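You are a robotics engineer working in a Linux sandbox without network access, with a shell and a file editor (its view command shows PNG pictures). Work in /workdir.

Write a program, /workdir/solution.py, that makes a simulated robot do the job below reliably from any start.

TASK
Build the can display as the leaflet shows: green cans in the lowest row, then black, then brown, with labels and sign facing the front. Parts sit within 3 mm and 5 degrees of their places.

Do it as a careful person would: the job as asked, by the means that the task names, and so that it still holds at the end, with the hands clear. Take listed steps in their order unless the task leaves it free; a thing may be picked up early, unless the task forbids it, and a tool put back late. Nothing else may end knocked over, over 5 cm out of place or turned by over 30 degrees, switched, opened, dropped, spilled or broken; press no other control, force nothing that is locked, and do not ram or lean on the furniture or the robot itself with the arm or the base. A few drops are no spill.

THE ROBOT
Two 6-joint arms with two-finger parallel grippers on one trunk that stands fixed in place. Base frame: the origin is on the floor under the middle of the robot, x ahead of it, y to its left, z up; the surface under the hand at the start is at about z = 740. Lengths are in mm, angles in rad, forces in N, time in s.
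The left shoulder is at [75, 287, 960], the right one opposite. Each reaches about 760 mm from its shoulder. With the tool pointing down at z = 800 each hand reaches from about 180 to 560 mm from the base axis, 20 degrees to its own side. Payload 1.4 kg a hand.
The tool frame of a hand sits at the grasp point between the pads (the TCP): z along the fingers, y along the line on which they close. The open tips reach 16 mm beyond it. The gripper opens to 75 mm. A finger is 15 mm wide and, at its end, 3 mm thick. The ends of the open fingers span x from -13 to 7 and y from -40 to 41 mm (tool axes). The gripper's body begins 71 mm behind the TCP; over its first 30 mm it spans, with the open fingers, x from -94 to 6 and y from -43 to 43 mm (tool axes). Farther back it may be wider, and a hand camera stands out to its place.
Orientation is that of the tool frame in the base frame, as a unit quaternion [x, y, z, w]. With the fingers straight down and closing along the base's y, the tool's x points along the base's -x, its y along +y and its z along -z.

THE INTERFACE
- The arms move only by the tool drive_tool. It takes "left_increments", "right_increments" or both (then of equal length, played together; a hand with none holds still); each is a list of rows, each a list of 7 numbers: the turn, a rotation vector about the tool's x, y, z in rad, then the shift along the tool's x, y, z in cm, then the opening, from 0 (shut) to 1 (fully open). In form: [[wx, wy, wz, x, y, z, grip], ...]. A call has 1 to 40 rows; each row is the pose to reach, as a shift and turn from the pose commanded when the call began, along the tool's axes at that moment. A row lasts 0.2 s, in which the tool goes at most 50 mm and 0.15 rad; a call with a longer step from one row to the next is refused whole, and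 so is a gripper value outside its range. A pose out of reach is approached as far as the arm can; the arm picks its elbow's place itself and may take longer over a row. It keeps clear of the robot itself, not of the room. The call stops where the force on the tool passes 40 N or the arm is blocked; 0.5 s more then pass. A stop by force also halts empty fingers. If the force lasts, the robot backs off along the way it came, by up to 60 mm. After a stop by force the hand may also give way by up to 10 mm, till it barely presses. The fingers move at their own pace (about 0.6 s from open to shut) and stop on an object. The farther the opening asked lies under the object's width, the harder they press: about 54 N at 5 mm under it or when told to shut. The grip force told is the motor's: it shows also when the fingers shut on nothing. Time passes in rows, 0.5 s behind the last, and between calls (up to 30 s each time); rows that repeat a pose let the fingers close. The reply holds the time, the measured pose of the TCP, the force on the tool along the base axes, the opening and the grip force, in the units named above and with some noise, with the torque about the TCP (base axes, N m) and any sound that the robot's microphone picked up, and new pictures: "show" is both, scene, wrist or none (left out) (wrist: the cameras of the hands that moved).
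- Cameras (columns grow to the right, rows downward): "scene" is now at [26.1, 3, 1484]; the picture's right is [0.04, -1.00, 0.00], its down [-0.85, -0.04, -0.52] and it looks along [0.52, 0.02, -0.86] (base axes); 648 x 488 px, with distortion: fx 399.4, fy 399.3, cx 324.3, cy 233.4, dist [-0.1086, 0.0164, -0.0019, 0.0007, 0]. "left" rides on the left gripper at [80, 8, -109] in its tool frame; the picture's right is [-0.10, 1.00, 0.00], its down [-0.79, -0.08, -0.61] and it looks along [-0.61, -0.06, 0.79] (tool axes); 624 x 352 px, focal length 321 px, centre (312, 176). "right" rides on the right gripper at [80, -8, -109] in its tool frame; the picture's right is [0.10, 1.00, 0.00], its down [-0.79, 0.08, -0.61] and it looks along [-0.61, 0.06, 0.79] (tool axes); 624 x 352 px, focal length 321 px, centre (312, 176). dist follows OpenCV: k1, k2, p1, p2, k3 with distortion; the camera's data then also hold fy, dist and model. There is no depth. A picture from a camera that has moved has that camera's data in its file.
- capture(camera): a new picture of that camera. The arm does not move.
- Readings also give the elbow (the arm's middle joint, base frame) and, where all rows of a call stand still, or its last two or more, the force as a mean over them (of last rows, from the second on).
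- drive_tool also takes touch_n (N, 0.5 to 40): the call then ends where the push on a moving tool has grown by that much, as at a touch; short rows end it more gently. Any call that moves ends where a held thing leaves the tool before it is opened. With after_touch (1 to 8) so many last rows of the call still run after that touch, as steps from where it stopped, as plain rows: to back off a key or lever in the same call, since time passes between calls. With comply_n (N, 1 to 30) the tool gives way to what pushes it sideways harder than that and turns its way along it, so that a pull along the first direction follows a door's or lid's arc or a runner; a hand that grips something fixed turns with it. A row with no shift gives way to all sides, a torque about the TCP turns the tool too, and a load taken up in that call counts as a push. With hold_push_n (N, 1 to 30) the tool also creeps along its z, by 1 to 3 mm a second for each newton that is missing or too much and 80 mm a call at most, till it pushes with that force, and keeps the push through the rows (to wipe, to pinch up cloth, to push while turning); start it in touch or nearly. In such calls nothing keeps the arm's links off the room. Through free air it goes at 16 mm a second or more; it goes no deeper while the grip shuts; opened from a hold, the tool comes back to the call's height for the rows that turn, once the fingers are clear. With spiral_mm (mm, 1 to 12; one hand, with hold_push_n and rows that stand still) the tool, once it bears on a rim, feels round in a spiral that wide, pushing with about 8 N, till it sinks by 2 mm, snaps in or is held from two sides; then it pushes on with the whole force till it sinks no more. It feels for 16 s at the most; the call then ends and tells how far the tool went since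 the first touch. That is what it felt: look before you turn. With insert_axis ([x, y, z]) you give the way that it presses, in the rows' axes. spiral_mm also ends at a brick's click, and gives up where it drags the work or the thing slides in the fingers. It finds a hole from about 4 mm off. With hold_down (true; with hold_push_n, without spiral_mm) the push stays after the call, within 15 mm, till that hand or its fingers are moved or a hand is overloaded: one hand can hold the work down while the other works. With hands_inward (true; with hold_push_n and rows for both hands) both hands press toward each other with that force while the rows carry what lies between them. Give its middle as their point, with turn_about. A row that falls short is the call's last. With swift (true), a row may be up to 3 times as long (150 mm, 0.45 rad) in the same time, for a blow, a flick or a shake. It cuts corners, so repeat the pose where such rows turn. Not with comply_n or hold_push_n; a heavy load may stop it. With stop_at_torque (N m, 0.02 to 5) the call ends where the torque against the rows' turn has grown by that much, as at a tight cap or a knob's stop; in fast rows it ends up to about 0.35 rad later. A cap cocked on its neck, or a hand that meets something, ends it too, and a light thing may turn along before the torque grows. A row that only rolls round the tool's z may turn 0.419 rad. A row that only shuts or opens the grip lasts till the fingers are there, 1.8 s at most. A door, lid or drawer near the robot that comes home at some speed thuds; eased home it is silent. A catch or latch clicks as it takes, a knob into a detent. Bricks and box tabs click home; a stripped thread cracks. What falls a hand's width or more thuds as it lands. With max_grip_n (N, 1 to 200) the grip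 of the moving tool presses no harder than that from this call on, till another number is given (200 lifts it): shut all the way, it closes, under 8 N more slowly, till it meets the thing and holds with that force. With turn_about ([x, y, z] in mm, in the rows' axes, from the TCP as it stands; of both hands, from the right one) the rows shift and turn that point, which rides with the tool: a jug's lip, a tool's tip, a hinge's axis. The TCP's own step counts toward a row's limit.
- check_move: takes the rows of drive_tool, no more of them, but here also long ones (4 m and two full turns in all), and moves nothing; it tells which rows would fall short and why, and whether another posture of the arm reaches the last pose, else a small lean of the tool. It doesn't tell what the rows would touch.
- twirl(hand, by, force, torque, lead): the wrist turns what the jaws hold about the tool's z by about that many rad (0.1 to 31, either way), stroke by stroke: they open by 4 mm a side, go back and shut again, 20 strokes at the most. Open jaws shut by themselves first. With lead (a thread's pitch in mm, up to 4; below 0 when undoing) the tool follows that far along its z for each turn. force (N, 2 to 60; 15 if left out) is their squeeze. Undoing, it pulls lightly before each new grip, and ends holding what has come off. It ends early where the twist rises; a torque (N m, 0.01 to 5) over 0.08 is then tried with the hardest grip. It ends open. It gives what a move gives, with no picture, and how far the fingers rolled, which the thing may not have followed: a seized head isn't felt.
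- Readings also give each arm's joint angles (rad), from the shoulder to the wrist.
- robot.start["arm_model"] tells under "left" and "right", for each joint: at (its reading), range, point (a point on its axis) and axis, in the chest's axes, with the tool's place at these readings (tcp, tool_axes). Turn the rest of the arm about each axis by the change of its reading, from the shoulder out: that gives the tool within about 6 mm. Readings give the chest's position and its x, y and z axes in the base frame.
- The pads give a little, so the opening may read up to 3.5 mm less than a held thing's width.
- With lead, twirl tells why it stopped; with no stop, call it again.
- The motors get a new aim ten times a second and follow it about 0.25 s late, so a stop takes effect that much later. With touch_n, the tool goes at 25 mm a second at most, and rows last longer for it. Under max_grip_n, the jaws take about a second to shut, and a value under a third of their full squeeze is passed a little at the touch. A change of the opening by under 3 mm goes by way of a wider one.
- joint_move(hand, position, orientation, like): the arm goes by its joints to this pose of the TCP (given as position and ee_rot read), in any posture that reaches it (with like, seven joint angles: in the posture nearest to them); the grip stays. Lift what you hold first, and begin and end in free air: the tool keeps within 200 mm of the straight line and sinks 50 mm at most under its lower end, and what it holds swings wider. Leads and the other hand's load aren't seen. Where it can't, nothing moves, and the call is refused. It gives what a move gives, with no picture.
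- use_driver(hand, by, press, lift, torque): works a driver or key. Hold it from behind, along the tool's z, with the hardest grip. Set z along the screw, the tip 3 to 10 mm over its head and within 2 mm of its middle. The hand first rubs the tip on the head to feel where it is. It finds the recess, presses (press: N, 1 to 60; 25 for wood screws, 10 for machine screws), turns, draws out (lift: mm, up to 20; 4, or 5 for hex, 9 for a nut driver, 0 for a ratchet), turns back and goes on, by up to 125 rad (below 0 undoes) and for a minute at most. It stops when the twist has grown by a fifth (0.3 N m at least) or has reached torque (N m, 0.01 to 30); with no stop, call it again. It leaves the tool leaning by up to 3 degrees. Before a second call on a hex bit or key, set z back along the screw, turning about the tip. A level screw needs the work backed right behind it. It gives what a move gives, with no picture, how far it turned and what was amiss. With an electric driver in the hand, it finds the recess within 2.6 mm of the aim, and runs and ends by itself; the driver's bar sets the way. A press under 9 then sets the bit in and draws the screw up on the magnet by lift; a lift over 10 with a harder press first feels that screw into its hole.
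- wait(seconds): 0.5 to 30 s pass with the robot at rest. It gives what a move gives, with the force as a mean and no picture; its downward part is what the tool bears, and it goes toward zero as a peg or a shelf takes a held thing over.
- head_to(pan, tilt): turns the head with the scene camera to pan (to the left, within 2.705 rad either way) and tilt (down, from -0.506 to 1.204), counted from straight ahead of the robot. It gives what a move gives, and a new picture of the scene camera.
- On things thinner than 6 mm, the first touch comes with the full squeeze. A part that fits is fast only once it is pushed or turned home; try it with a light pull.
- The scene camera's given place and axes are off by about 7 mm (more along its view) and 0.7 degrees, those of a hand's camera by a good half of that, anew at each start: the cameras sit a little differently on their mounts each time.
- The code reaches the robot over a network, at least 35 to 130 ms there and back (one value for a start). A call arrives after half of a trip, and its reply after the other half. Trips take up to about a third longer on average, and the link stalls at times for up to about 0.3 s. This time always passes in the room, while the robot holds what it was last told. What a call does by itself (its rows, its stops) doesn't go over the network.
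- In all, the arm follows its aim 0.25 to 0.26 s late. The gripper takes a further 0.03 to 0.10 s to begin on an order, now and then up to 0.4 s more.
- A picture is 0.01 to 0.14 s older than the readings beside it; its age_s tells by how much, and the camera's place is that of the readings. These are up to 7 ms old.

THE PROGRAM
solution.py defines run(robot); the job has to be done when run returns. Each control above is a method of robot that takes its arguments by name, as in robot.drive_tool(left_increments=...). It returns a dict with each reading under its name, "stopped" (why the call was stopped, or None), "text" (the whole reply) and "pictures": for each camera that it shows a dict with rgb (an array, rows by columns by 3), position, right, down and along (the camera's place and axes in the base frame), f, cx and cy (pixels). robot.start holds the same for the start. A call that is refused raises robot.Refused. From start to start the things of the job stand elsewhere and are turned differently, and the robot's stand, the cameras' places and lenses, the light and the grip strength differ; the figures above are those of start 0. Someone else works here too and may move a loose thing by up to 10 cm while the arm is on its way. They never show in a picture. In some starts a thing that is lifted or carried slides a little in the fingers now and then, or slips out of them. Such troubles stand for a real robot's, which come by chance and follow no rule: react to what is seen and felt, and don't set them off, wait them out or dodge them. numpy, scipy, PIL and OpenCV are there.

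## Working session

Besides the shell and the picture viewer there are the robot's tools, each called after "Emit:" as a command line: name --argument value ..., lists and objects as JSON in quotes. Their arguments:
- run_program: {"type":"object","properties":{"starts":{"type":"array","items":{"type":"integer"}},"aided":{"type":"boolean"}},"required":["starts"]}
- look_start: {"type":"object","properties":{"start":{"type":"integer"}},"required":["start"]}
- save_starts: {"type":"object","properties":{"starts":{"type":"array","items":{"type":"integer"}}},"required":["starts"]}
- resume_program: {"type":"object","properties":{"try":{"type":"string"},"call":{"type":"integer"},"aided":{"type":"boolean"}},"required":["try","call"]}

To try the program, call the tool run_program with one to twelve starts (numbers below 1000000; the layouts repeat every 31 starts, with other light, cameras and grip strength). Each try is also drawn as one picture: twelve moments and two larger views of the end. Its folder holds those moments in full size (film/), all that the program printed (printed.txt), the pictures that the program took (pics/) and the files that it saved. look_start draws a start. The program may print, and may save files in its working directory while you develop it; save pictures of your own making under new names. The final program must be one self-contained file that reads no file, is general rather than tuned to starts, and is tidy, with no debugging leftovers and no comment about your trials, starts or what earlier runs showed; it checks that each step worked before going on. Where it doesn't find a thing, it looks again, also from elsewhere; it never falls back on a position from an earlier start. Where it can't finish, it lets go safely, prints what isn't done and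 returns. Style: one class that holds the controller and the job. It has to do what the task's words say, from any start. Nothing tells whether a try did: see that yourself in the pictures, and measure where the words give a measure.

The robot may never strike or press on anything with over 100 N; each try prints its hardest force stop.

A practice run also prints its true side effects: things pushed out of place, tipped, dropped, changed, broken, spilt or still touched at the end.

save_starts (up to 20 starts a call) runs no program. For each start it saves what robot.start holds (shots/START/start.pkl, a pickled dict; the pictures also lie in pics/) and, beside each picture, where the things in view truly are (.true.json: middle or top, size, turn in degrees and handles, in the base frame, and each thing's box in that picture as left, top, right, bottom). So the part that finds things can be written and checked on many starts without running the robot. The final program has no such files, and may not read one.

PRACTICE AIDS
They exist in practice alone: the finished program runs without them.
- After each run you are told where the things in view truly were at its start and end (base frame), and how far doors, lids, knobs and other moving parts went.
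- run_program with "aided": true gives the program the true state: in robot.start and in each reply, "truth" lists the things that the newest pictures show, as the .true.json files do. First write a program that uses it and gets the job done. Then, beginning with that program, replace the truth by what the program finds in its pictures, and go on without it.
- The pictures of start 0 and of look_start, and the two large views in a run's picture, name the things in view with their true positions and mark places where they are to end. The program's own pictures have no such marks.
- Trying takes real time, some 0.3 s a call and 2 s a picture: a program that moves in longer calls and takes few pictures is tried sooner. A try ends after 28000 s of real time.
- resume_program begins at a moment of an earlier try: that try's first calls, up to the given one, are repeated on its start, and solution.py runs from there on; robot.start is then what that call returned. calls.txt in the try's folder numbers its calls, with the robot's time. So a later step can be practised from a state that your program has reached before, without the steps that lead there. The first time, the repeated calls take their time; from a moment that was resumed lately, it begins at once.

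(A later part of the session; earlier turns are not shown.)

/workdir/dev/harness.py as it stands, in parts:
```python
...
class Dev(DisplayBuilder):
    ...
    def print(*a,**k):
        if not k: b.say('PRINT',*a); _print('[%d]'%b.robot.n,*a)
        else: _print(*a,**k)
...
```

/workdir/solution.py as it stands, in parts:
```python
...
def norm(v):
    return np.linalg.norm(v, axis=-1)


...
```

Emit:
run_program --starts '[241,242,243,244,245,246,247,248,250,251,256,260]'

```text
start 241: the program ran to its end; ended at 1367 s after 705 calls; force stops 0; side effects: none; picture: runs/044_start241/film.png
truly, at the start (base frame, mm): display base middle [367.0, 7.0, 752.0], turned -92.0 degrees; stepped side middle [349.0, -173.0, 835.0], turned -7.0 degrees; stepped side middle [344.0, -218.0, 835.0], turned -7.0 degrees; three-well shelf middle [250.0, 292.0, 746.0], turned -74.0 degrees; slim sweet corn tuna can middle [216.0, -353.0, 768.0], turned -119.0 degrees; slim sweet corn tuna can middle [338.0, -437.0, 768.0], turned -65.0 degrees; slim sweet corn tuna can middle [632.0, -259.0, 768.0], turned -105.0 degrees; three-well shelf middle [361.0, 314.0, 746.0], turned -89.0 degrees; slim hot pepper tuna can middle [235.0, -471.0, 768.0], turned -60.0 degrees; slim hot pepper tuna can middle [450.0, -341.0, 768.0], turned -29.0 degrees; slim hot pepper tuna can middle [587.0, -392.0, 768.0], turned -111.0 degrees; two-well shelf middle [472.0, 309.0, 746.0], turned -97.0 degrees; slim sweet pepper tuna can middle [323.0, -342.0, 768.0], turned -42.0 degrees; slim sweet pepper tuna can middle [454.0, -439.0, 768.0], turned -154.0 degrees; header sign middle [339.0, -263.0, 778.0], turned 173.0 degrees; panel rest middle [344.0, -218.0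, 750.0], turned -97.0 degrees
truly, at the end (base frame, mm): display base middle [355.0, -11.0, 752.0], turned -91.0 degrees; stepped side middle [356.0, 104.0, 838.0], turned -1.0 degrees; stepped side middle [353.0, -126.0, 838.0], turned -1.0 degrees; three-well shelf middle [279.0, -10.0, 785.0], turned 89.0 degrees; slim sweet corn tuna can middle [277.0, -85.0, 814.0], turned -91.0 degrees; slim sweet corn tuna can middle [280.0, 65.0, 814.0], turned -91.0 degrees; slim sweet corn tuna can middle [279.0, -10.0, 814.0], turned -91.0 degrees; three-well shelf middle [341.0, -10.0, 815.0], turned 89.0 degrees; slim hot pepper tuna can middle [340.0, -85.0, 844.0], turned -91.0 degrees; slim hot pepper tuna can middle [341.0, -11.0, 844.0], turned -90.0 degrees; slim hot pepper tuna can middle [342.0, 66.0, 844.0], turned -91.0 degrees; two-well shelf middle [404.0, -12.0, 845.0], turned 89.0 degrees; slim sweet pepper tuna can middle [404.0, -52.0, 874.0], turned -92.0 degrees; slim sweet pepper tuna can middle [405.0, 29.0, 874.0], turned -90.0 degrees; header sign middle [447.0, -12.0, 932.0], turned -91.0 degrees; panel rest middle [341.0, -231.0, 750.0], turned -97.0 degrees
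Setback: the left arm stopped: stopped in row 9 (left hand): the held thing left the tool; the commanded pose is now the measured one
Setback: a part slipped out of the left hand
Setback: the right arm fell short
The display is built.

start 242: the program ran to its end; ended at 1094 s after 595 calls; force stops 0; side effects: none; picture: runs/044_start242/film.png
truly, at the start (base frame, mm): display base middle [427.0, 6.0, 752.0], turned -4.0 degrees; stepped side middle [491.0, -192.0, 835.0], turned 2.0 degrees; stepped side middle [492.0, -237.0, 835.0], turned 2.0 degrees; three-well shelf middle [343.0, 295.0, 746.0], turned -75.0 degrees; slim sweet corn tuna can middle [349.0, -352.0, 768.0], turned -122.0 degrees; slim sweet corn tuna can middle [438.0, -437.0, 768.0], turned -65.0 degrees; slim sweet corn tuna can middle [725.0, -273.0, 768.0], turned -10.0 degrees; three-well shelf middle [465.0, 307.0, 746.0], turned -86.0 degrees; slim hot pepper tuna can middle [353.0, -434.0, 768.0], turned -79.0 degrees; slim hot pepper tuna can middle [523.0, -353.0, 768.0], turned -43.0 degrees; slim hot pepper tuna can middle [628.0, -474.0, 768.0], turned -95.0 degrees; two-well shelf middle [559.0, 294.0, 746.0], turned -89.0 degrees; slim sweet pepper tuna can middle [439.0, -354.0, 768.0], turned -74.0 degrees; slim sweet pepper tuna can middle [608.0, -354.0, 768.0], turned -118.0 degrees; header sign middle [494.0, -282.0, 778.0], turned -178.0 degrees; tuna fillet tin middle [340.0, -580.0, 753.0], turned -87.0 degrees
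truly, at the end (base frame, mm): display base middle [367.0, -6.0, 752.0], turned -90.0 degrees; stepped side middle [367.0, 109.0, 838.0], turned 0.0 degrees; stepped side middle [365.0, -121.0, 838.0], turned 0.0 degrees; three-well shelf middle [291.0, -6.0, 785.0], turned 90.0 degrees; slim sweet corn tuna can middle [292.0, -5.0, 814.0], turned -91.0 degrees; slim sweet corn tuna can middle [291.0, 70.0, 814.0], turned -91.0 degrees; slim sweet corn tuna can middle [290.0, -80.0, 814.0], turned -91.0 degrees; three-well shelf middle [353.0, -6.0, 815.0], turned -90.0 degrees; slim hot pepper tuna can middle [354.0, -6.0, 844.0], turned -91.0 degrees; slim hot pepper tuna can middle [354.0, 70.0, 844.0], turned -91.0 degrees; slim hot pepper tuna can middle [354.0, -80.0, 844.0], turned -92.0 degrees; two-well shelf middle [415.0, -6.0, 845.0], turned 90.0 degrees; slim sweet pepper tuna can middle [415.0, -46.0, 874.0], turned -91.0 degrees; slim sweet pepper tuna can middle [416.0, 33.0, 874.0], turned -92.0 degrees; header sign middle [459.0, -7.0, 932.0], turned -90.0 degrees; tuna fillet tin middle [340.0, -580.0, 753.0], turned -87.0 degrees
The display is built.

start 243: the program ran to its end; ended at 1324 s after 722 calls; force stops 0; side effects: none; picture: runs/044_start243/film.png
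truly, at the start (base frame, mm): display base middle [491.0, -9.0, 752.0], turned -98.0 degrees; stepped side middle [485.0, -190.0, 835.0], turned 0.0 degrees; stepped side middle [485.0, -235.0, 835.0], turned 0.0 degrees; three-well shelf middle [307.0, 256.0, 746.0], turned 89.0 degrees; slim sweet corn tuna can middle [339.0, -354.0, 768.0], turned -128.0 degrees; slim sweet corn tuna can middle [438.0, -437.0, 768.0], turned -65.0 degrees; slim sweet corn tuna can middle [633.0, -337.0, 768.0], turned -43.0 degrees; three-well shelf middle [459.0, 292.0, 746.0], turned -97.0 degrees; slim hot pepper tuna can middle [357.0, -455.0, 768.0], turned -78.0 degrees; slim hot pepper tuna can middle [540.0, -353.0, 768.0], turned -48.0 degrees; slim hot pepper tuna can middle [689.0, -448.0, 768.0], turned -145.0 degrees; two-well shelf middle [569.0, 293.0, 746.0], turned -93.0 degrees; slim sweet pepper tuna can middle [434.0, -350.0, 768.0], turned -42.0 degrees; slim sweet pepper tuna can middle [604.0, -463.0, 768.0], turned -105.0 degrees; header sign middle [485.0, -280.0, 778.0], turned -180.0 degrees; tuna fillet tin middle [340.0, -580.0, 753.0], turned -87.0 degrees
truly, at the end (base frame, mm): display base middle [360.0, 1.0, 752.0], turned -92.0 degrees; stepped side middle [364.0, 117.0, 838.0], turned -2.0 degrees; stepped side middle [355.0, -113.0, 838.0], turned -2.0 degrees; three-well shelf middle [285.0, 4.0, 785.0], turned 88.0 degrees; slim sweet corn tuna can middle [284.0, 3.0, 814.0], turned -90.0 degrees; slim sweet corn tuna can middle [287.0, 78.0, 814.0], turned -91.0 degrees; slim sweet corn tuna can middle [281.0, -71.0, 814.0], turned -93.0 degrees; three-well shelf middle [346.0, 2.0, 815.0], turned 88.0 degrees; slim hot pepper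 tuna can middle [347.0, 2.0, 844.0], turned -92.0 degrees; slim hot pepper tuna can middle [348.0, 76.0, 844.0], turned -91.0 degrees; slim hot pepper tuna can middle [344.0, -74.0, 844.0], turned -93.0 degrees; two-well shelf middle [409.0, -1.0, 845.0], turned 87.0 degrees; slim sweet pepper tuna can middle [411.0, 39.0, 874.0], turned -92.0 degrees; slim sweet pepper tuna can middle [407.0, -40.0, 874.0], turned -93.0 degrees; header sign middle [452.0, -1.0, 932.0], turned -92.0 degrees; tuna fillet tin middle [340.0, -580.0, 753.0], turned -87.0 degrees
Setback: a can was not where it had been
The display is built.

start 244: the program ran to its end; ended at 1308 s after 729 calls; force stops 0; side effects: none; picture: runs/044_start244/film.png
truly, at the start (base frame, mm): display base middle [362.0, 86.0, 752.0], turned 90.0 degrees; stepped side middle [428.0, -94.0, 835.0], turned -2.0 degrees; stepped side middle [426.0, -139.0, 835.0], turned -2.0 degrees; three-well shelf middle [313.0, 389.0, 746.0], turned -104.0 degrees; slim sweet corn tuna can middle [305.0, -255.0, 768.0], turned -125.0 degrees; slim sweet corn tuna can middle [388.0, -337.0, 768.0], turned -65.0 degrees; slim sweet corn tuna can middle [659.0, -195.0, 768.0], turned -46.0 degrees; three-well shelf middle [430.0, 384.0, 746.0], turned -90.0 degrees; slim hot pepper tuna can middle [259.0, -358.0, 768.0], turned -67.0 degrees; slim hot pepper tuna can middle [471.0, -255.0, 768.0], turned -45.0 degrees; slim hot pepper tuna can middle [650.0, -294.0, 768.0], turned -161.0 degrees; two-well shelf middle [582.0, 373.0, 746.0], turned -110.0 degrees; slim sweet pepper tuna can middle [388.0, -255.0, 768.0], turned -45.0 degrees; slim sweet pepper tuna can middle [471.0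, -336.0, 768.0], turned -108.0 degrees; header sign middle [425.0, -184.0, 778.0], turned 178.0 degrees; tuna fillet tin middle [290.0, -480.0, 753.0], turned -87.0 degrees
truly, at the end (base frame, mm): display base middle [366.0, 70.0, 752.0], turned -90.0 degrees; stepped side middle [365.0, 185.0, 838.0], turned 0.0 degrees; stepped side middle [366.0, -45.0, 838.0], turned 0.0 degrees; three-well shelf middle [352.0, 70.0, 815.0], turned 90.0 degrees; slim sweet corn tuna can middle [291.0, 71.0, 814.0], turned -91.0 degrees; slim sweet corn tuna can middle [289.0, 146.0, 814.0], turned -92.0 degrees; slim sweet corn tuna can middle [290.0, -4.0, 814.0], turned -91.0 degrees; three-well shelf middle [290.0, 70.0, 785.0], turned 90.0 degrees; slim hot pepper tuna can middle [353.0, -5.0, 844.0], turned -90.0 degrees; slim hot pepper tuna can middle [352.0, 146.0, 844.0], turned -89.0 degrees; slim hot pepper tuna can middle [353.0, 70.0, 844.0], turned -90.0 degrees; two-well shelf middle [415.0, 70.0, 845.0], turned 90.0 degrees; slim sweet pepper tuna can middle [415.0, 29.0, 874.0], turned -90.0 degrees; slim sweet pepper tuna can middle [415.0, 109.0, 874.0], turned -90.0 degrees; header sign middle [458.0, 70.0, 932.0], turned -90.0 degrees; tuna fillet tin middle [290.0, -480.0, 753.0], turned -87.0 degrees
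Setback: the fingers shut to 0 mm, not on the long row
Setback: the fingers shut to 0 mm, not on the long row
The display is built.

start 245: the program ran to its end; ended at 1197 s after 684 calls; force stops 0; side effects: none; picture: runs/044_start245/film.png
truly, at the start (base frame, mm): display base middle [565.0, 143.0, 752.0], turned 86.0 degrees; stepped side middle [491.0, -35.0, 835.0], turned -3.0 degrees; stepped side middle [489.0, -80.0, 835.0], turned -3.0 degrees; three-well shelf middle [338.0, 277.0, 746.0], turned 98.0 degrees; slim sweet corn tuna can middle [342.0, -184.0, 768.0], turned -103.0 degrees; slim sweet corn tuna can middle [438.0, -287.0, 768.0], turned -65.0 degrees; slim sweet corn tuna can middle [656.0, -190.0, 768.0], turned -68.0 degrees; three-well shelf middle [434.0, 437.0, 746.0], turned -91.0 degrees; slim hot pepper tuna can middle [337.0, -298.0, 768.0], turned -65.0 degrees; slim hot pepper tuna can middle [536.0, -198.0, 768.0], turned -40.0 degrees; slim hot pepper tuna can middle [679.0, -294.0, 768.0], turned -155.0 degrees; two-well shelf middle [652.0, 445.0, 746.0], turned -105.0 degrees; slim sweet pepper tuna can middle [436.0, -199.0, 768.0], turned -47.0 degrees; slim sweet pepper tuna can middle [584.0, -303.0, 768.0], turned -130.0 degrees; header sign middle [486.0, -125.0, 778.0], turned 177.0 degrees; tuna fillet tin middle [340.0, -430.0, 753.0], turned -87.0 degrees
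truly, at the end (base frame, mm): display base middle [373.0, 128.0, 752.0], turned -91.0 degrees; stepped side middle [374.0, 243.0, 838.0], turned -1.0 degrees; stepped side middle [371.0, 13.0, 838.0], turned -1.0 degrees; three-well shelf middle [359.0, 128.0, 815.0], turned -91.0 degrees; slim sweet corn tuna can middle [298.0, 203.0, 814.0], turned -91.0 degrees; slim sweet corn tuna can middle [297.0, 127.0, 814.0], turned -89.0 degrees; slim sweet corn tuna can middle [296.0, 52.0, 814.0], turned -90.0 degrees; three-well shelf middle [298.0, 128.0, 785.0], turned 89.0 degrees; slim hot pepper tuna can middle [358.0, 54.0, 844.0], turned -91.0 degrees; slim hot pepper tuna can middle [361.0, 203.0, 844.0], turned -90.0 degrees; slim hot pepper tuna can middle [360.0, 128.0, 844.0], turned -92.0 degrees; two-well shelf middle [421.0, 127.0, 845.0], turned 89.0 degrees; slim sweet pepper tuna can middle [420.0, 166.0, 874.0], turned -92.0 degrees; slim sweet pepper tuna can middle [420.0, 86.0, 874.0], turned -89.0 degrees; header sign middle [465.0, 127.0, 932.0], turned -91.0 degrees; tuna fillet tin middle [340.0, -430.0, 753.0], turned -87.0 degrees
Setback: the left arm stopped: stopped in row 6 (left hand): the held thing left the tool; the commanded pose is now the measured one
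Setback: a part slipped out of the left hand
The display is built.

start 246: the program ran to its end; ended at 1086 s after 581 calls; force stops 0; side effects: none; picture: runs/044_start246/film.png
truly, at the start (base frame, mm): display base middle [472.0, 88.0, 752.0], turned -95.0 degrees; stepped side middle [454.0, -93.0, 835.0], turned -1.0 degrees; stepped side middle [453.0, -138.0, 835.0], turned -1.0 degrees; three-well shelf middle [311.0, 390.0, 746.0], turned -75.0 degrees; slim sweet corn tuna can middle [263.0, -243.0, 768.0], turned -1.0 degrees; slim sweet corn tuna can middle [388.0, -337.0, 768.0], turned -65.0 degrees; slim sweet corn tuna can middle [554.0, -255.0, 768.0], turned -45.0 degrees; three-well shelf middle [435.0, 413.0, 746.0], turned -86.0 degrees; slim hot pepper tuna can middle [285.0, -359.0, 768.0], turned -70.0 degrees; slim hot pepper tuna can middle [471.0, -255.0, 768.0], turned -45.0 degrees; slim hot pepper tuna can middle [651.0, -292.0, 768.0], turned -123.0 degrees; two-well shelf middle [620.0, 398.0, 746.0], turned -107.0 degrees; slim sweet pepper tuna can middle [386.0, -254.0, 768.0], turned -67.0 degrees; slim sweet pepper tuna can middle [555.0, -360.0, 768.0], turned -110.0 degrees; header sign middle [452.0, -183.0, 778.0], turned 179.0 degrees; tuna fillet tin middle [290.0, -480.0, 753.0], turned -87.0 degrees
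truly, at the end (base frame, mm): display base middle [356.0, 68.0, 752.0], turned -90.0 degrees; stepped side middle [357.0, 183.0, 838.0], turned 0.0 degrees; stepped side middle [355.0, -47.0, 838.0], turned 0.0 degrees; three-well shelf middle [281.0, 68.0, 785.0], turned 90.0 degrees; slim sweet corn tuna can middle [282.0, 69.0, 814.0], turned -91.0 degrees; slim sweet corn tuna can middle [281.0, 144.0, 814.0], turned -91.0 degrees; slim sweet corn tuna can middle [280.0, -8.0, 814.0], turned -89.0 degrees; three-well shelf middle [342.0, 68.0, 815.0], turned 90.0 degrees; slim hot pepper tuna can middle [342.0, -7.0, 844.0], turned -90.0 degrees; slim hot pepper tuna can middle [343.0, 143.0, 844.0], turned -91.0 degrees; slim hot pepper tuna can middle [343.0, 68.0, 844.0], turned -90.0 degrees; two-well shelf middle [405.0, 68.0, 845.0], turned 90.0 degrees; slim sweet pepper tuna can middle [406.0, 108.0, 874.0], turned -91.0 degrees; slim sweet pepper tuna can middle [404.0, 28.0, 874.0], turned -89.0 degrees; header sign middle [448.0, 68.0, 932.0], turned -90.0 degrees; tuna fillet tin middle [290.0, -480.0, 753.0], turned -87.0 degrees
Setback: a base was not where it had been
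The display is built.

start 247: the program ran to its end; ended at 1248 s after 652 calls; force stops 0; side effects: none; picture: runs/044_start247/film.png
truly, at the start (base frame, mm): display base middle [493.0, 46.0, 752.0], turned -94.0 degrees; stepped side middle [490.0, -134.0, 835.0], turned 2.0 degrees; stepped side middle [492.0, -179.0, 835.0], turned 2.0 degrees; three-well shelf middle [314.0, 283.0, 746.0], turned 90.0 degrees; slim sweet corn tuna can middle [340.0, -295.0, 768.0], turned -108.0 degrees; slim sweet corn tuna can middle [438.0, -387.0, 768.0], turned -65.0 degrees; slim sweet corn tuna can middle [688.0, -233.0, 768.0], turned -63.0 degrees; three-well shelf middle [442.0, 346.0, 746.0], turned -93.0 degrees; slim hot pepper tuna can middle [328.0, -380.0, 768.0], turned -76.0 degrees; slim hot pepper tuna can middle [567.0, -293.0, 768.0], turned -73.0 degrees; slim hot pepper tuna can middle [736.0, -377.0, 768.0], turned -150.0 degrees; two-well shelf middle [639.0, 362.0, 746.0], turned 109.0 degrees; slim sweet pepper tuna can middle [312.0, -187.0, 768.0], turned -40.0 degrees; slim sweet pepper tuna can middle [558.0, -420.0, 768.0], turned -159.0 degrees; header sign middle [493.0, -224.0, 778.0], turned -178.0 degrees; panel rest middle [492.0, -179.0, 750.0], turned -88.0 degrees
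truly, at the end (base frame, mm): display base middle [371.0, 20.0, 752.0], turned -90.0 degrees; stepped side middle [371.0, 135.0, 838.0], turned 0.0 degrees; stepped side middle [371.0, -95.0, 838.0], turned 0.0 degrees; three-well shelf middle [296.0, 19.0, 785.0], turned -90.0 degrees; slim sweet corn tuna can middle [295.0, -57.0, 814.0], turned -90.0 degrees; slim sweet corn tuna can middle [295.0, 18.0, 814.0], turned -89.0 degrees; slim sweet corn tuna can middle [295.0, 93.0, 814.0], turned -90.0 degrees; three-well shelf middle [358.0, 19.0, 815.0], turned 90.0 degrees; slim hot pepper tuna can middle [359.0, 20.0, 844.0], turned -92.0 degrees; slim hot pepper tuna can middle [358.0, 95.0, 844.0], turned -90.0 degrees; slim hot pepper tuna can middle [358.0, -56.0, 844.0], turned -90.0 degrees; two-well shelf middle [420.0, 19.0, 845.0], turned 90.0 degrees; slim sweet pepper tuna can middle [420.0, -20.0, 874.0], turned -89.0 degrees; slim sweet pepper tuna can middle [420.0, 59.0, 874.0], turned -90.0 degrees; header sign middle [464.0, 19.0, 932.0], turned -90.0 degrees; tuna fillet tin middle [340.0, -530.0, 753.0], turned -87.0 degrees
Setback: a can is not to be found
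Setback: a can is not to be found
Setback: a can is not to be found
Setback: a can is not to be found
Setback: the right arm stopped: stopped in row 11 (right hand): the held thing left the tool; the commanded pose is now the measured one
Setback: a part slipped out of the right hand
The display is built.

start 248: the program ran to its end; ended at 1203 s after 667 calls; force stops 0; side effects: none; picture: runs/044_start248/film.png
truly, at the start (base frame, mm): display base middle [480.0, 46.0, 752.0], turned 166.0 degrees; stepped side middle [424.0, -143.0, 835.0], turned -1.0 degrees; stepped side middle [423.0, -188.0, 835.0], turned -1.0 degrees; three-well shelf middle [348.0, 371.0, 746.0], turned -68.0 degrees; slim sweet corn tuna can middle [355.0, -305.0, 768.0], turned -125.0 degrees; slim sweet corn tuna can middle [436.0, -428.0, 768.0], turned -74.0 degrees; slim sweet corn tuna can middle [615.0, -283.0, 768.0], turned -31.0 degrees; three-well shelf middle [487.0, 366.0, 746.0], turned -88.0 degrees; slim hot pepper tuna can middle [318.0, -405.0, 768.0], turned -74.0 degrees; slim hot pepper tuna can middle [632.0, -173.0, 768.0], turned -38.0 degrees; slim hot pepper tuna can middle [684.0, -373.0, 768.0], turned 31.0 degrees; two-well shelf middle [614.0, 355.0, 746.0], turned -70.0 degrees; slim sweet pepper tuna can middle [484.0, -305.0, 768.0], turned -61.0 degrees; slim sweet pepper tuna can middle [553.0, -405.0, 768.0], turned -110.0 degrees; header sign middle [423.0, -233.0, 778.0], turned 179.0 degrees; tuna fillet tin middle [340.0, -530.0, 753.0], turned -87.0 degrees
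truly, at the end (base frame, mm): display base middle [370.0, 10.0, 752.0], turned -92.0 degrees; stepped side middle [374.0, 125.0, 838.0], turned -2.0 degrees; stepped side middle [366.0, -105.0, 838.0], turned -2.0 degrees; three-well shelf middle [295.0, 12.0, 785.0], turned -92.0 degrees; slim sweet corn tuna can middle [298.0, 88.0, 814.0], turned -93.0 degrees; slim sweet corn tuna can middle [296.0, 13.0, 814.0], turned -93.0 degrees; slim sweet corn tuna can middle [292.0, -63.0, 814.0], turned -91.0 degrees; three-well shelf middle [358.0, 11.0, 815.0], turned -92.0 degrees; slim hot pepper tuna can middle [357.0, 12.0, 844.0], turned -92.0 degrees; slim hot pepper tuna can middle [360.0, 87.0, 844.0], turned -92.0 degrees; slim hot pepper tuna can middle [355.0, -63.0, 844.0], turned -92.0 degrees; two-well shelf middle [419.0, 8.0, 845.0], turned 88.0 degrees; slim sweet pepper tuna can middle [418.0, -33.0, 874.0], turned -93.0 degrees; slim sweet pepper tuna can middle [421.0, 48.0, 874.0], turned -93.0 degrees; header sign middle [463.0, 6.0, 932.0], turned -92.0 degrees; tuna fillet tin middle [340.0, -530.0, 753.0], turned -87.0 degrees
Setback: the left arm stopped: stopped in row 9 (left hand): the held thing left the tool; the commanded pose is now the measured one
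Setback: a part slipped out of the left hand
Setback: the left arm stopped: stopped in row 9 (left hand): the held thing left the tool; the commanded pose is now the measured one
Setback: a part slipped out of the left hand
The display is built.

start 250: the program ran to its end; ended at 1142 s after 628 calls; force stops 0; side effects: none; picture: runs/044_start250/film.png
truly, at the start (base frame, mm): display base middle [366.0, -1.0, 752.0], turned -170.0 degrees; stepped side middle [444.0, -183.0, 835.0], turned 3.0 degrees; stepped side middle [446.0, -228.0, 835.0], turned 3.0 degrees; three-well shelf middle [308.0, 307.0, 746.0], turned 102.0 degrees; slim sweet corn tuna can middle [275.0, -335.0, 768.0], turned -123.0 degrees; slim sweet corn tuna can middle [388.0, -437.0, 768.0], turned -65.0 degrees; slim sweet corn tuna can middle [655.0, -300.0, 768.0], turned -11.0 degrees; three-well shelf middle [434.0, 315.0, 746.0], turned -82.0 degrees; slim hot pepper tuna can middle [277.0, -455.0, 768.0], turned -32.0 degrees; slim hot pepper tuna can middle [510.0, -351.0, 768.0], turned -10.0 degrees; slim hot pepper tuna can middle [594.0, -456.0, 768.0], turned -132.0 degrees; two-well shelf middle [595.0, 251.0, 746.0], turned -91.0 degrees; slim sweet pepper tuna can middle [366.0, -354.0, 768.0], turned -28.0 degrees; slim sweet pepper tuna can middle [474.0, -448.0, 768.0], turned -122.0 degrees; header sign middle [449.0, -273.0, 778.0], turned -177.0 degrees; tuna fillet tin middle [290.0, -580.0, 753.0], turned -87.0 degrees
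truly, at the end (base frame, mm): display base middle [366.0, -26.0, 752.0], turned -92.0 degrees; stepped side middle [370.0, 89.0, 838.0], turned -2.0 degrees; stepped side middle [362.0, -141.0, 838.0], turned -2.0 degrees; three-well shelf middle [291.0, -24.0, 785.0], turned -92.0 degrees; slim sweet corn tuna can middle [291.0, -24.0, 814.0], turned -93.0 degrees; slim sweet corn tuna can middle [292.0, 50.0, 814.0], turned -89.0 degrees; slim sweet corn tuna can middle [289.0, -99.0, 814.0], turned -93.0 degrees; three-well shelf middle [353.0, -26.0, 815.0], turned 88.0 degrees; slim hot pepper tuna can middle [351.0, -102.0, 844.0], turned -93.0 degrees; slim hot pepper tuna can middle [355.0, 48.0, 844.0], turned -91.0 degrees; slim hot pepper tuna can middle [354.0, -26.0, 844.0], turned -92.0 degrees; two-well shelf middle [416.0, -28.0, 845.0], turned 88.0 degrees; slim sweet pepper tuna can middle [418.0, 13.0, 874.0], turned -92.0 degrees; slim sweet pepper tuna can middle [415.0, -68.0, 874.0], turned -93.0 degrees; header sign middle [458.0, -30.0, 932.0], turned -92.0 degrees; tuna fillet tin middle [290.0, -580.0, 753.0], turned -87.0 degrees
Setback: the fingers shut to 2 mm, not on the short row
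The display is built.

start 251: the program ran to its end; ended at 1117 s after 621 calls; force stops 0; side effects: none; picture: runs/044_start251/film.png
truly, at the start (base frame, mm): display base middle [373.0, 124.0, 752.0], turned 174.0 degrees; stepped side middle [435.0, -40.0, 835.0], turned 0.0 degrees; stepped side middle [435.0, -85.0, 835.0], turned 0.0 degrees; three-well shelf middle [286.0, 426.0, 746.0], turned -96.0 degrees; slim sweet corn tuna can middle [300.0, -204.0, 768.0], turned -105.0 degrees; slim sweet corn tuna can middle [395.0, -281.0, 768.0], turned -91.0 degrees; slim sweet corn tuna can middle [615.0, -192.0, 768.0], turned -22.0 degrees; three-well shelf middle [452.0, 439.0, 746.0], turned -66.0 degrees; slim hot pepper tuna can middle [286.0, -322.0, 768.0], turned -136.0 degrees; slim hot pepper tuna can middle [511.0, -200.0, 768.0], turned -68.0 degrees; slim hot pepper tuna can middle [616.0, -285.0, 768.0], turned -116.0 degrees; two-well shelf middle [616.0, 225.0, 746.0], turned -82.0 degrees; slim sweet pepper tuna can middle [422.0, -202.0, 768.0], turned -40.0 degrees; slim sweet pepper tuna can middle [485.0, -291.0, 768.0], turned -151.0 degrees; header sign middle [435.0, -130.0, 778.0], turned -180.0 degrees; tuna fillet tin middle [290.0, -430.0, 753.0], turned -87.0 degrees
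truly, at the end (base frame, mm): display base middle [366.0, 117.0, 752.0], turned -90.0 degrees; stepped side middle [366.0, 232.0, 838.0], turned 0.0 degrees; stepped side middle [365.0, 2.0, 838.0], turned 0.0 degrees; three-well shelf middle [291.0, 117.0, 785.0], turned 90.0 degrees; slim sweet corn tuna can middle [290.0, 116.0, 814.0], turned -90.0 degrees; slim sweet corn tuna can middle [292.0, 193.0, 814.0], turned -91.0 degrees; slim sweet corn tuna can middle [291.0, 43.0, 814.0], turned -91.0 degrees; three-well shelf middle [353.0, 116.0, 815.0], turned -90.0 degrees; slim hot pepper tuna can middle [352.0, 42.0, 844.0], turned -90.0 degrees; slim hot pepper tuna can middle [352.0, 117.0, 844.0], turned -90.0 degrees; slim hot pepper tuna can middle [353.0, 191.0, 844.0], turned -91.0 degrees; two-well shelf middle [415.0, 116.0, 845.0], turned 90.0 degrees; slim sweet pepper tuna can middle [416.0, 155.0, 874.0], turned -89.0 degrees; slim sweet pepper tuna can middle [414.0, 75.0, 874.0], turned -90.0 degrees; header sign middle [458.0, 116.0, 932.0], turned -90.0 degrees; tuna fillet tin middle [290.0, -430.0, 753.0], turned -87.0 degrees
Setback: a base was not as it had been
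The display is built.

start 256: the program ran to its end; ended at 1233 s after 688 calls; force stops 0; side effects: none; picture: runs/044_start256/film.png
truly, at the start (base frame, mm): display base middle [488.0, -13.0, 752.0], turned -6.0 degrees; stepped side middle [483.0, -186.0, 835.0], turned 4.0 degrees; stepped side middle [486.0, -231.0, 835.0], turned 4.0 degrees; three-well shelf middle [336.0, 309.0, 746.0], turned -103.0 degrees; slim sweet corn tuna can middle [342.0, -350.0, 768.0], turned -125.0 degrees; slim sweet corn tuna can middle [440.0, -468.0, 768.0], turned -72.0 degrees; slim sweet corn tuna can middle [604.0, -351.0, 768.0], turned -45.0 degrees; three-well shelf middle [506.0, 302.0, 746.0], turned -102.0 degrees; slim hot pepper tuna can middle [358.0, -454.0, 768.0], turned -82.0 degrees; slim hot pepper tuna can middle [521.0, -355.0, 768.0], turned -45.0 degrees; two-well shelf middle [702.0, 264.0, 746.0], turned -147.0 degrees; slim sweet pepper tuna can middle [433.0, -359.0, 768.0], turned -46.0 degrees; slim sweet pepper tuna can middle [560.0, -455.0, 768.0], turned 161.0 degrees; header sign middle [489.0, -276.0, 778.0], turned -176.0 degrees; panel rest middle [486.0, -231.0, 750.0], turned -86.0 degrees; tuna fillet tin middle [340.0, -580.0, 753.0], turned -87.0 degrees
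truly, at the end (base frame, mm): display base middle [374.0, 4.0, 752.0], turned -91.0 degrees; stepped side middle [375.0, 119.0, 838.0], turned -1.0 degrees; stepped side middle [371.0, -111.0, 838.0], turned -1.0 degrees; three-well shelf middle [298.0, 5.0, 785.0], turned 89.0 degrees; slim sweet corn tuna can middle [298.0, 80.0, 814.0], turned -90.0 degrees; slim sweet corn tuna can middle [295.0, -70.0, 814.0], turned -91.0 degrees; slim sweet corn tuna can middle [298.0, 5.0, 814.0], turned -91.0 degrees; three-well shelf middle [360.0, 4.0, 815.0], turned 89.0 degrees; slim hot pepper tuna can middle [362.0, 79.0, 844.0], turned -94.0 degrees; slim hot pepper tuna can middle [359.0, 4.0, 844.0], turned -90.0 degrees; slim hot pepper tuna can middle [360.0, -72.0, 844.0], turned -92.0 degrees; two-well shelf middle [422.0, 3.0, 845.0], turned 89.0 degrees; slim sweet pepper tuna can middle [422.0, 43.0, 874.0], turned -93.0 degrees; slim sweet pepper tuna can middle [423.0, -36.0, 874.0], turned -92.0 degrees; header sign middle [466.0, 2.0, 932.0], turned -91.0 degrees; tuna fillet tin middle [340.0, -580.0, 753.0], turned -87.0 degrees
Setback: no short row is within reach
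Setback: no short row is within reach
The display is built.

start 260: the program ran to its end; ended at 1225 s after 676 calls; force stops 0; side effects: none; picture: runs/044_start260/film.png
truly, at the start (base frame, mm): display base middle [375.0, 46.0, 752.0], turned 92.0 degrees; stepped side middle [355.0, -146.0, 835.0], turned 0.0 degrees; stepped side middle [356.0, -191.0, 835.0], turned 0.0 degrees; three-well shelf middle [279.0, 362.0, 746.0], turned -87.0 degrees; slim sweet corn tuna can middle [255.0, -305.0, 768.0], turned -125.0 degrees; slim sweet corn tuna can middle [338.0, -434.0, 768.0], turned -95.0 degrees; slim sweet corn tuna can middle [621.0, -280.0, 768.0], turned -53.0 degrees; three-well shelf middle [370.0, 334.0, 746.0], turned -89.0 degrees; slim hot pepper tuna can middle [227.0, -414.0, 768.0], turned -51.0 degrees; slim hot pepper tuna can middle [421.0, -305.0, 768.0], turned -45.0 degrees; slim hot pepper tuna can middle [571.0, -411.0, 768.0], turned -157.0 degrees; two-well shelf middle [574.0, 419.0, 746.0], turned -160.0 degrees; slim sweet pepper tuna can middle [338.0, -305.0, 768.0], turned -45.0 degrees; slim sweet pepper tuna can middle [455.0, -381.0, 768.0], turned -102.0 degrees; header sign middle [356.0, -236.0, 778.0], turned -180.0 degrees; panel rest middle [356.0, -191.0, 750.0], turned -90.0 degrees
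truly, at the end (base frame, mm): display base middle [364.0, 6.0, 752.0], turned -88.0 degrees; stepped side middle [360.0, 122.0, 838.0], turned 2.0 degrees; stepped side middle [367.0, -108.0, 838.0], turned 2.0 degrees; three-well shelf middle [351.0, 6.0, 815.0], turned 92.0 degrees; slim sweet corn tuna can middle [290.0, -70.0, 814.0], turned -88.0 degrees; slim sweet corn tuna can middle [287.0, 3.0, 814.0], turned -88.0 degrees; slim sweet corn tuna can middle [285.0, 78.0, 814.0], turned -86.0 degrees; three-well shelf middle [288.0, 4.0, 785.0], turned 92.0 degrees; slim hot pepper tuna can middle [353.0, -68.0, 844.0], turned -89.0 degrees; slim hot pepper tuna can middle [351.0, 7.0, 844.0], turned -88.0 degrees; slim hot pepper tuna can middle [348.0, 80.0, 844.0], turned -87.0 degrees; two-well shelf middle [413.0, 8.0, 845.0], turned 92.0 degrees; slim sweet pepper tuna can middle [415.0, -32.0, 874.0], turned -88.0 degrees; slim sweet pepper tuna can middle [411.0, 47.0, 874.0], turned -88.0 degrees; header sign middle [456.0, 10.0, 932.0], turned -88.0 degrees; tuna fillet tin middle [240.0, -530.0, 753.0], turned -87.0 degrees
Setback: the right arm cannot reach that far
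The display is built.
```

```bash
cd /workdir; cp solution.py dev/final_044.py; cat > dev/tol.py <<'E'
import numpy as np
# base, sides, shelves, cans (green, black, brown), sign as (x, y, z, turn)
D={
241:"355 -11 752 -91|356 104 838 -1,353 -126 838 -1|279 -10 785 89,341 -10 815 89,404 -12 845 89|277 -85 814 -91,280 65 814 -91,279 -10 814 -91|340 -85 844 -91,341 -11 844 -90,342 66 844 -91|404 -52 874 -92,405 29 874 -90|447 -12 932 -91",
242:"367 -6 752 -90|367 109 838 0,365 -121 838 0|291 -6 785 90,353 -6 815 -90,415 -6 845 90|292 -5 814 -91,291 70 814 -91,290 -80 814 -91|354 -6 844 -91,354 70 844 -91,354 -80 844 -92|415 -46 874 -91,416 33 874 -92|459 -7 932 -90",
243:"360 1 752 -92|364 117 838 -2,355 -113 838 -2|285 4 785 88,346 2 815 88,409 -1 845 87|284 3 814 -90,287 78 814 -91,281 -71 814 -93|347 2 844 -92,348 76 844 -91,344 -74 844 -93|411 39 874 -92,407 -40 874 -93|452 -1 932 -92",
244:"366 70 752 -90|365 185 838 0,366 -45 838 0|352 70 815 90,290 70 785 90,415 70 845 90|291 71 814 -91,289 146 814 -92,290 -4 814 -91|353 -5 844 -90,352 146 844 -89,353 70 844 -90|415 29 874 -90,415 109 874 -90|458 70 932 -90",
245:"373 128 752 -91|374 243 838 -1,371 13 838 -1|359 128 815 -91,298 128 785 89,421 127 845 89|298 203 814 -91,297 127 814 -89,296 52 814 -90|358 54 844 -91,361 203 844 -90,360 128 844 -92|420 166 874 -92,420 86 874 -89|465 127 932 -91",
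246:"356 68 752 -90|357 183 838 0,355 -47 838 0|281 68 785 90,342 68 815 90,405 68 845 90|282 69 814 -91,281 144 814 -91,280 -8 814 -89|342 -7 844 -90,343 143 844 -91,343 68 844 -90|406 108 874 -91,404 28 874 -89|448 68 932 -90",
247:"371 20 752 -90|371 135 838 0,371 -95 838 0|296 19 785 -90,358 19 815 90,420 19 845 90|295 -57 814 -90,295 18 814 -89,295 93 814 -90|359 20 844 -92,358 95 844 -90,358 -56 844 -90|420 -20 874 -89,420 59 874 -90|464 19 932 -90",
248:"370 10 752 -92|374 125 838 -2,366 -105 838 -2|295 12 785 -92,358 11 815 -92,419 8 845 88|298 88 814 -93,296 13 814 -93,292 -63 814 -91|357 12 844 -92,360 87 844 -92,355 -63 844 -92|418 -33 874 -93,421 48 874 -93|463 6 932 -92",
250:"366 -26 752 -92|370 89 838 -2,362 -141 838 -2|291 -24 785 -92,353 -26 815 88,416 -28 845 88|291 -24 814 -93,292 50 814 -89,289 -99 814 -93|351 -102 844 -93,355 48 844 -91,354 -26 844 -92|418 13 874 -92,415 -68 874 -93|458 -30 932 -92",
251:"366 117 752 -90|366 232 838 0,365 2 838 0|291 117 785 90,353 116 815 -90,415 116 845 90|290 116 814 -90,292 193 814 -91,291 43 814 -91|352 42 844 -90,352 117 844 -90,353 191 844 -91|416 155 874 -89,414 75 874 -90|458 116 932 -90",
256:"374 4 752 -91|375 119 838 -1,371 -111 838 -1|298 5 785 89,360 4 815 89,422 3 845 89|298 80 814 -90,295 -70 814 -91,298 5 814 -91|362 79 844 -94,359 4 844 -90,360 -72 844 -92|422 43 874 -93,423 -36 874 -92|466 2 932 -91",
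260:"364 6 752 -88|360 122 838 2,367 -108 838 2|351 6 815 92,288 4 785 92,413 8 845 92|290 -70 814 -88,287 3 814 -88,285 78 814 -86|353 -68 844 -89,351 7 844 -88,348 80 844 -87|415 -32 874 -88,411 47 874 -88|456 10 932 -88"}
P=[[(0,115,838),(0,-115,838)],[(-75,0,785),(-13,0,815),(49,0,845)],[(-75,y,814) for y in(-75,0,75)],[(-13,y,844) for y in(-75,0,75)],[(49,y,874) for y in(-40,40)],[(92.5,0,932)]]
for s,d in D.items():
    G=[np.array([p.split() for p in g.split(',')],float) for g in d.split('|')]; b=G[0][0]; a=np.radians(b[3]+90); R=np.array([[np.cos(a),-np.sin(a)],[np.sin(a),np.cos(a)]]); mm=[];dg=[]
    for k,(g,pl) in enumerate(zip(G[1:],P)):
        used=set()
        for p in g:
            q=np.r_[(p[:2]-b[:2])@R,p[2]]; e=np.linalg.norm(np.array(pl)-q,axis=1); used.add(e.argmin()); mm.append(e.min())
            t=p[3]-b[3]-(90 if k==0 else 0); per=180 if k==1 else 360; dg.append(abs((t+per/2)%per-per/2))
        assert len(used)==len(pl)
    print(s,'worst %.1f mm %.0f deg'%(max(mm),max(dg)))
E
python dev/tol.py; ls runs/044_start247 runs/044_start247/pics | head -12; wc -l runs/044_start247/calls.txt; cat runs/044_start247/printed.txt | cut -c1-100
```

```text
241 worst 2.2 mm 1 deg
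242 worst 2.2 mm 2 deg
243 worst 1.7 mm 2 deg
244 worst 2.2 mm 2 deg
245 worst 2.9 mm 2 deg
246 worst 1.4 mm 1 deg
247 worst 2.2 mm 2 deg
248 worst 1.6 mm 1 deg
250 worst 2.3 mm 3 deg
251 worst 2.2 mm 1 deg
256 worst 2.7 mm 3 deg
260 worst 2.3 mm 2 deg
runs/044_start247:
calls.txt
film
film.png
pics
printed.txt
solution.py

runs/044_start247/pics:
000_left.json
000_left.png
000_right.json
652 runs/044_start247/calls.txt
Setback: a can is not to be found
Setback: a can is not to be found
Setback: a can is not to be found
Setback: a can is not to be found
Setback: the right arm stopped: stopped in row 11 (right hand): the held thing left the tool; the co
Setback: a part slipped out of the right hand
The display is built.
```

View /workdir/runs/044_start247/film.png

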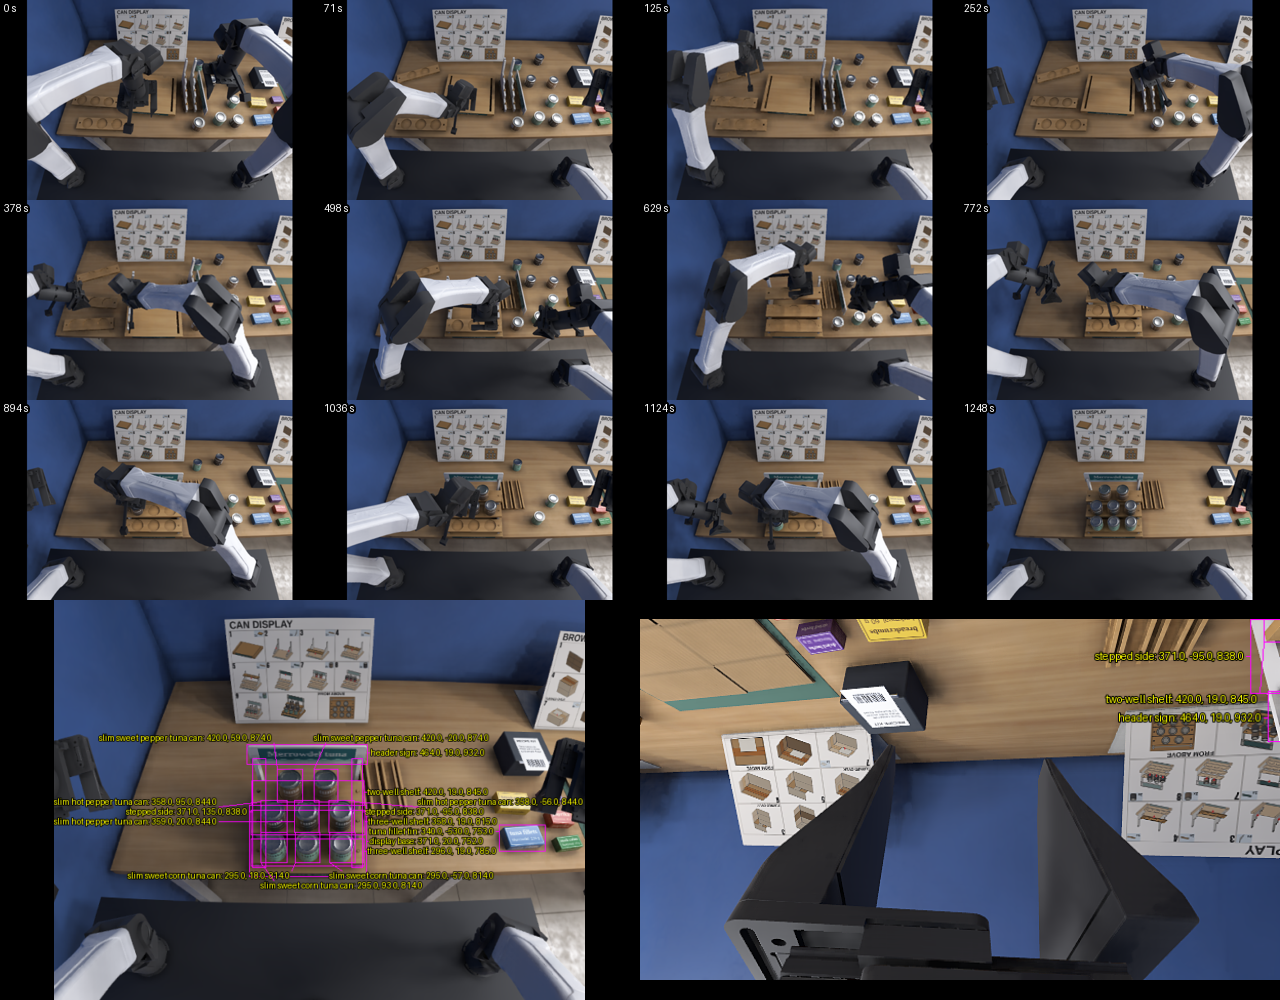

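```bash
cd /workdir && cmp solution.py dev/final_044.py && echo same; wc -l solution.py; python -m py_compile solution.py && echo compiles; grep -n "^class \|^def \|open(\|pickle\|json\|truth\|imwrite\|\.save(" solution.py; ls; ls -d */044* 2>/dev/null | head -20
```

```text
same
2504 solution.py
compiles
24:def norm(v):
28:def unit(v):
33:def wrap(angle, period=2 * np.pi):
37:def pose(position, rotation):
43:def shift(x=0.0, y=0.0, z=0.0):
47:def spin(axis, angle):
56:def flat(x, y, yaw, z=TABLE):
60:def about(point, motion):
64:def inverse(t):
68:def apply(t, points):
73:def nudge(vector):
78:def offset(a, b):
84:def adjoint(t):
92:def between(a, b, step, turn):
99:def yaw_of(t):
103:def tilt_of(t):
107:def spread(mm, degrees):
142:def arm_geometry(start, name):
166:def link_frames(arm, joints):
176:def told_tool(arm, joints):
181:def solve_arm(arm, tool):
199:def joint_axes(arm, frames):
205:def torques(arm, frames, link, point, force):
212:def error_terms(arm, joints, lag):
220:def arm_balls(frames, opening):
246:def edge(a, b, faces, darker=NONE, step=4.0):
255:def ring(x, z, radius, count, darker=0.0):
261:def rectangle(x0, x1, y0, y1):
265:def sides_of(outline):
272:def prism(outline, low, high, step=4.0):
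281:def dark_patch(outline, height):
286:def make_shape(kind, edges, boxes, kg, **more):
296:def front_marks(half, y, heights):
300:def base_shape():
308:def side_shape():
318:def shelf_shape(kind):
325:def sign_shape():
333:def can_shape():
340:def finger_edges(opening):
353:def outline_from(shape, eye):
380:def facing_edges(shape, eye):
387:def tumbles(shape, random):
402:def solids_of(boxes, t, is_round=False):
407:def distances(points, solids):
423:def behind_solids(eye, points, solids, grow):
440:def behind_balls(eye, points, centres, radii):
449:def make_places():
467:def pinches(spots, headings, tilts, width, play, by_tips=False, best_tilt=0):
478:def make_grasps(kind):
514:def backed(tools, far=HOVER):
521:def way_in(kind):
562:def over_place(kind):
573:def make_view(picture):
592:def project(view, points):
597:def in_picture(view, points):
604:def colours_at(view, pixels):
610:def mask_own_hand(view, mount, opening):
622:def edge_maps(image, mask, blur):
636:def rim_maps(image, mask, blur):
647:def orientation_of(normals, count=ORIENTATIONS):
651:def edge_pixels(view, edges, t):
663:def merits_of(view, maps, shape, t, moves):
672:def find_edges(view, pixels, normals, darker, reach):
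691:def refine(view, edges, expected, covariance, guess):
712:def rough_guesses(view, edges, expected, covariance, random):
749:def match(view, edges, expected, covariance, random):
765:def from_above(view, camera, height, low, high, step):
777:def candidates(view, camera, shape, floor, low, high, count):
826:def label_picture(colour):
836:def detail_of(picture, weights):
843:def label_match(colours, weights, colour):
854:def label_tones(colours, weights, turn):
864:def lead_of(scores):
878:def cells_of(points):
884:def find_room(view, camera):
927:class DisplayBuilder:
2503:def run(robot):
__pycache__
dev
pics
runs
shots
solution.py
src
src_bak1
src_bak10
src_bak2
src_bak3
src_bak4
src_bak5
src_bak6
src_bak7
src_bak8
src_bak9
start0
runs/044_start241
runs/044_start242
runs/044_start243
runs/044_start244
runs/044_start245
runs/044_start246
runs/044_start247
runs/044_start248
runs/044_start250
runs/044_start251
runs/044_start256
runs/044_start260
```

```bash
cd /workdir/runs && for d in 044_*; do echo "== $d"; cat $d/printed.txt | cut -c1-160; done; ls 044_start241
```

```text
== 044_start241
Setback: the left arm stopped: stopped in row 9 (left hand): the held thing left the tool; the commanded pose is now the measured one
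Setback: a part slipped out of the left hand
Setback: the right arm fell short
The display is built.
== 044_start242
The display is built.
== 044_start243
Setback: a can was not where it had been
The display is built.
== 044_start244
Setback: the fingers shut to 0 mm, not on the long row
Setback: the fingers shut to 0 mm, not on the long row
The display is built.
== 044_start245
Setback: the left arm stopped: stopped in row 6 (left hand): the held thing left the tool; the commanded pose is now the measured one
Setback: a part slipped out of the left hand
The display is built.
== 044_start246
Setback: a base was not where it had been
The display is built.
== 044_start247
Setback: a can is not to be found
Setback: a can is not to be found
Setback: a can is not to be found
Setback: a can is not to be found
Setback: the right arm stopped: stopped in row 11 (right hand): the held thing left the tool; the commanded pose is now the measured one
Setback: a part slipped out of the right hand
The display is built.
== 044_start248
Setback: the left arm stopped: stopped in row 9 (left hand): the held thing left the tool; the commanded pose is now the measured one
Setback: a part slipped out of the left hand
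Setback: the left arm stopped: stopped in row 9 (left hand): the held thing left the tool; the commanded pose is now the measured one
Setback: a part slipped out of the left hand
The display is built.
== 044_start250
Setback: the fingers shut to 2 mm, not on the short row
The display is built.
== 044_start251
Setback: a base was not as it had been
The display is built.
== 044_start256
Setback: no short row is within reach
Setback: no short row is within reach
The display is built.
== 044_start260
Setback: the right arm cannot reach that far
The display is built.
calls.txt
film
film.png
pics
printed.txt
solution.py
```

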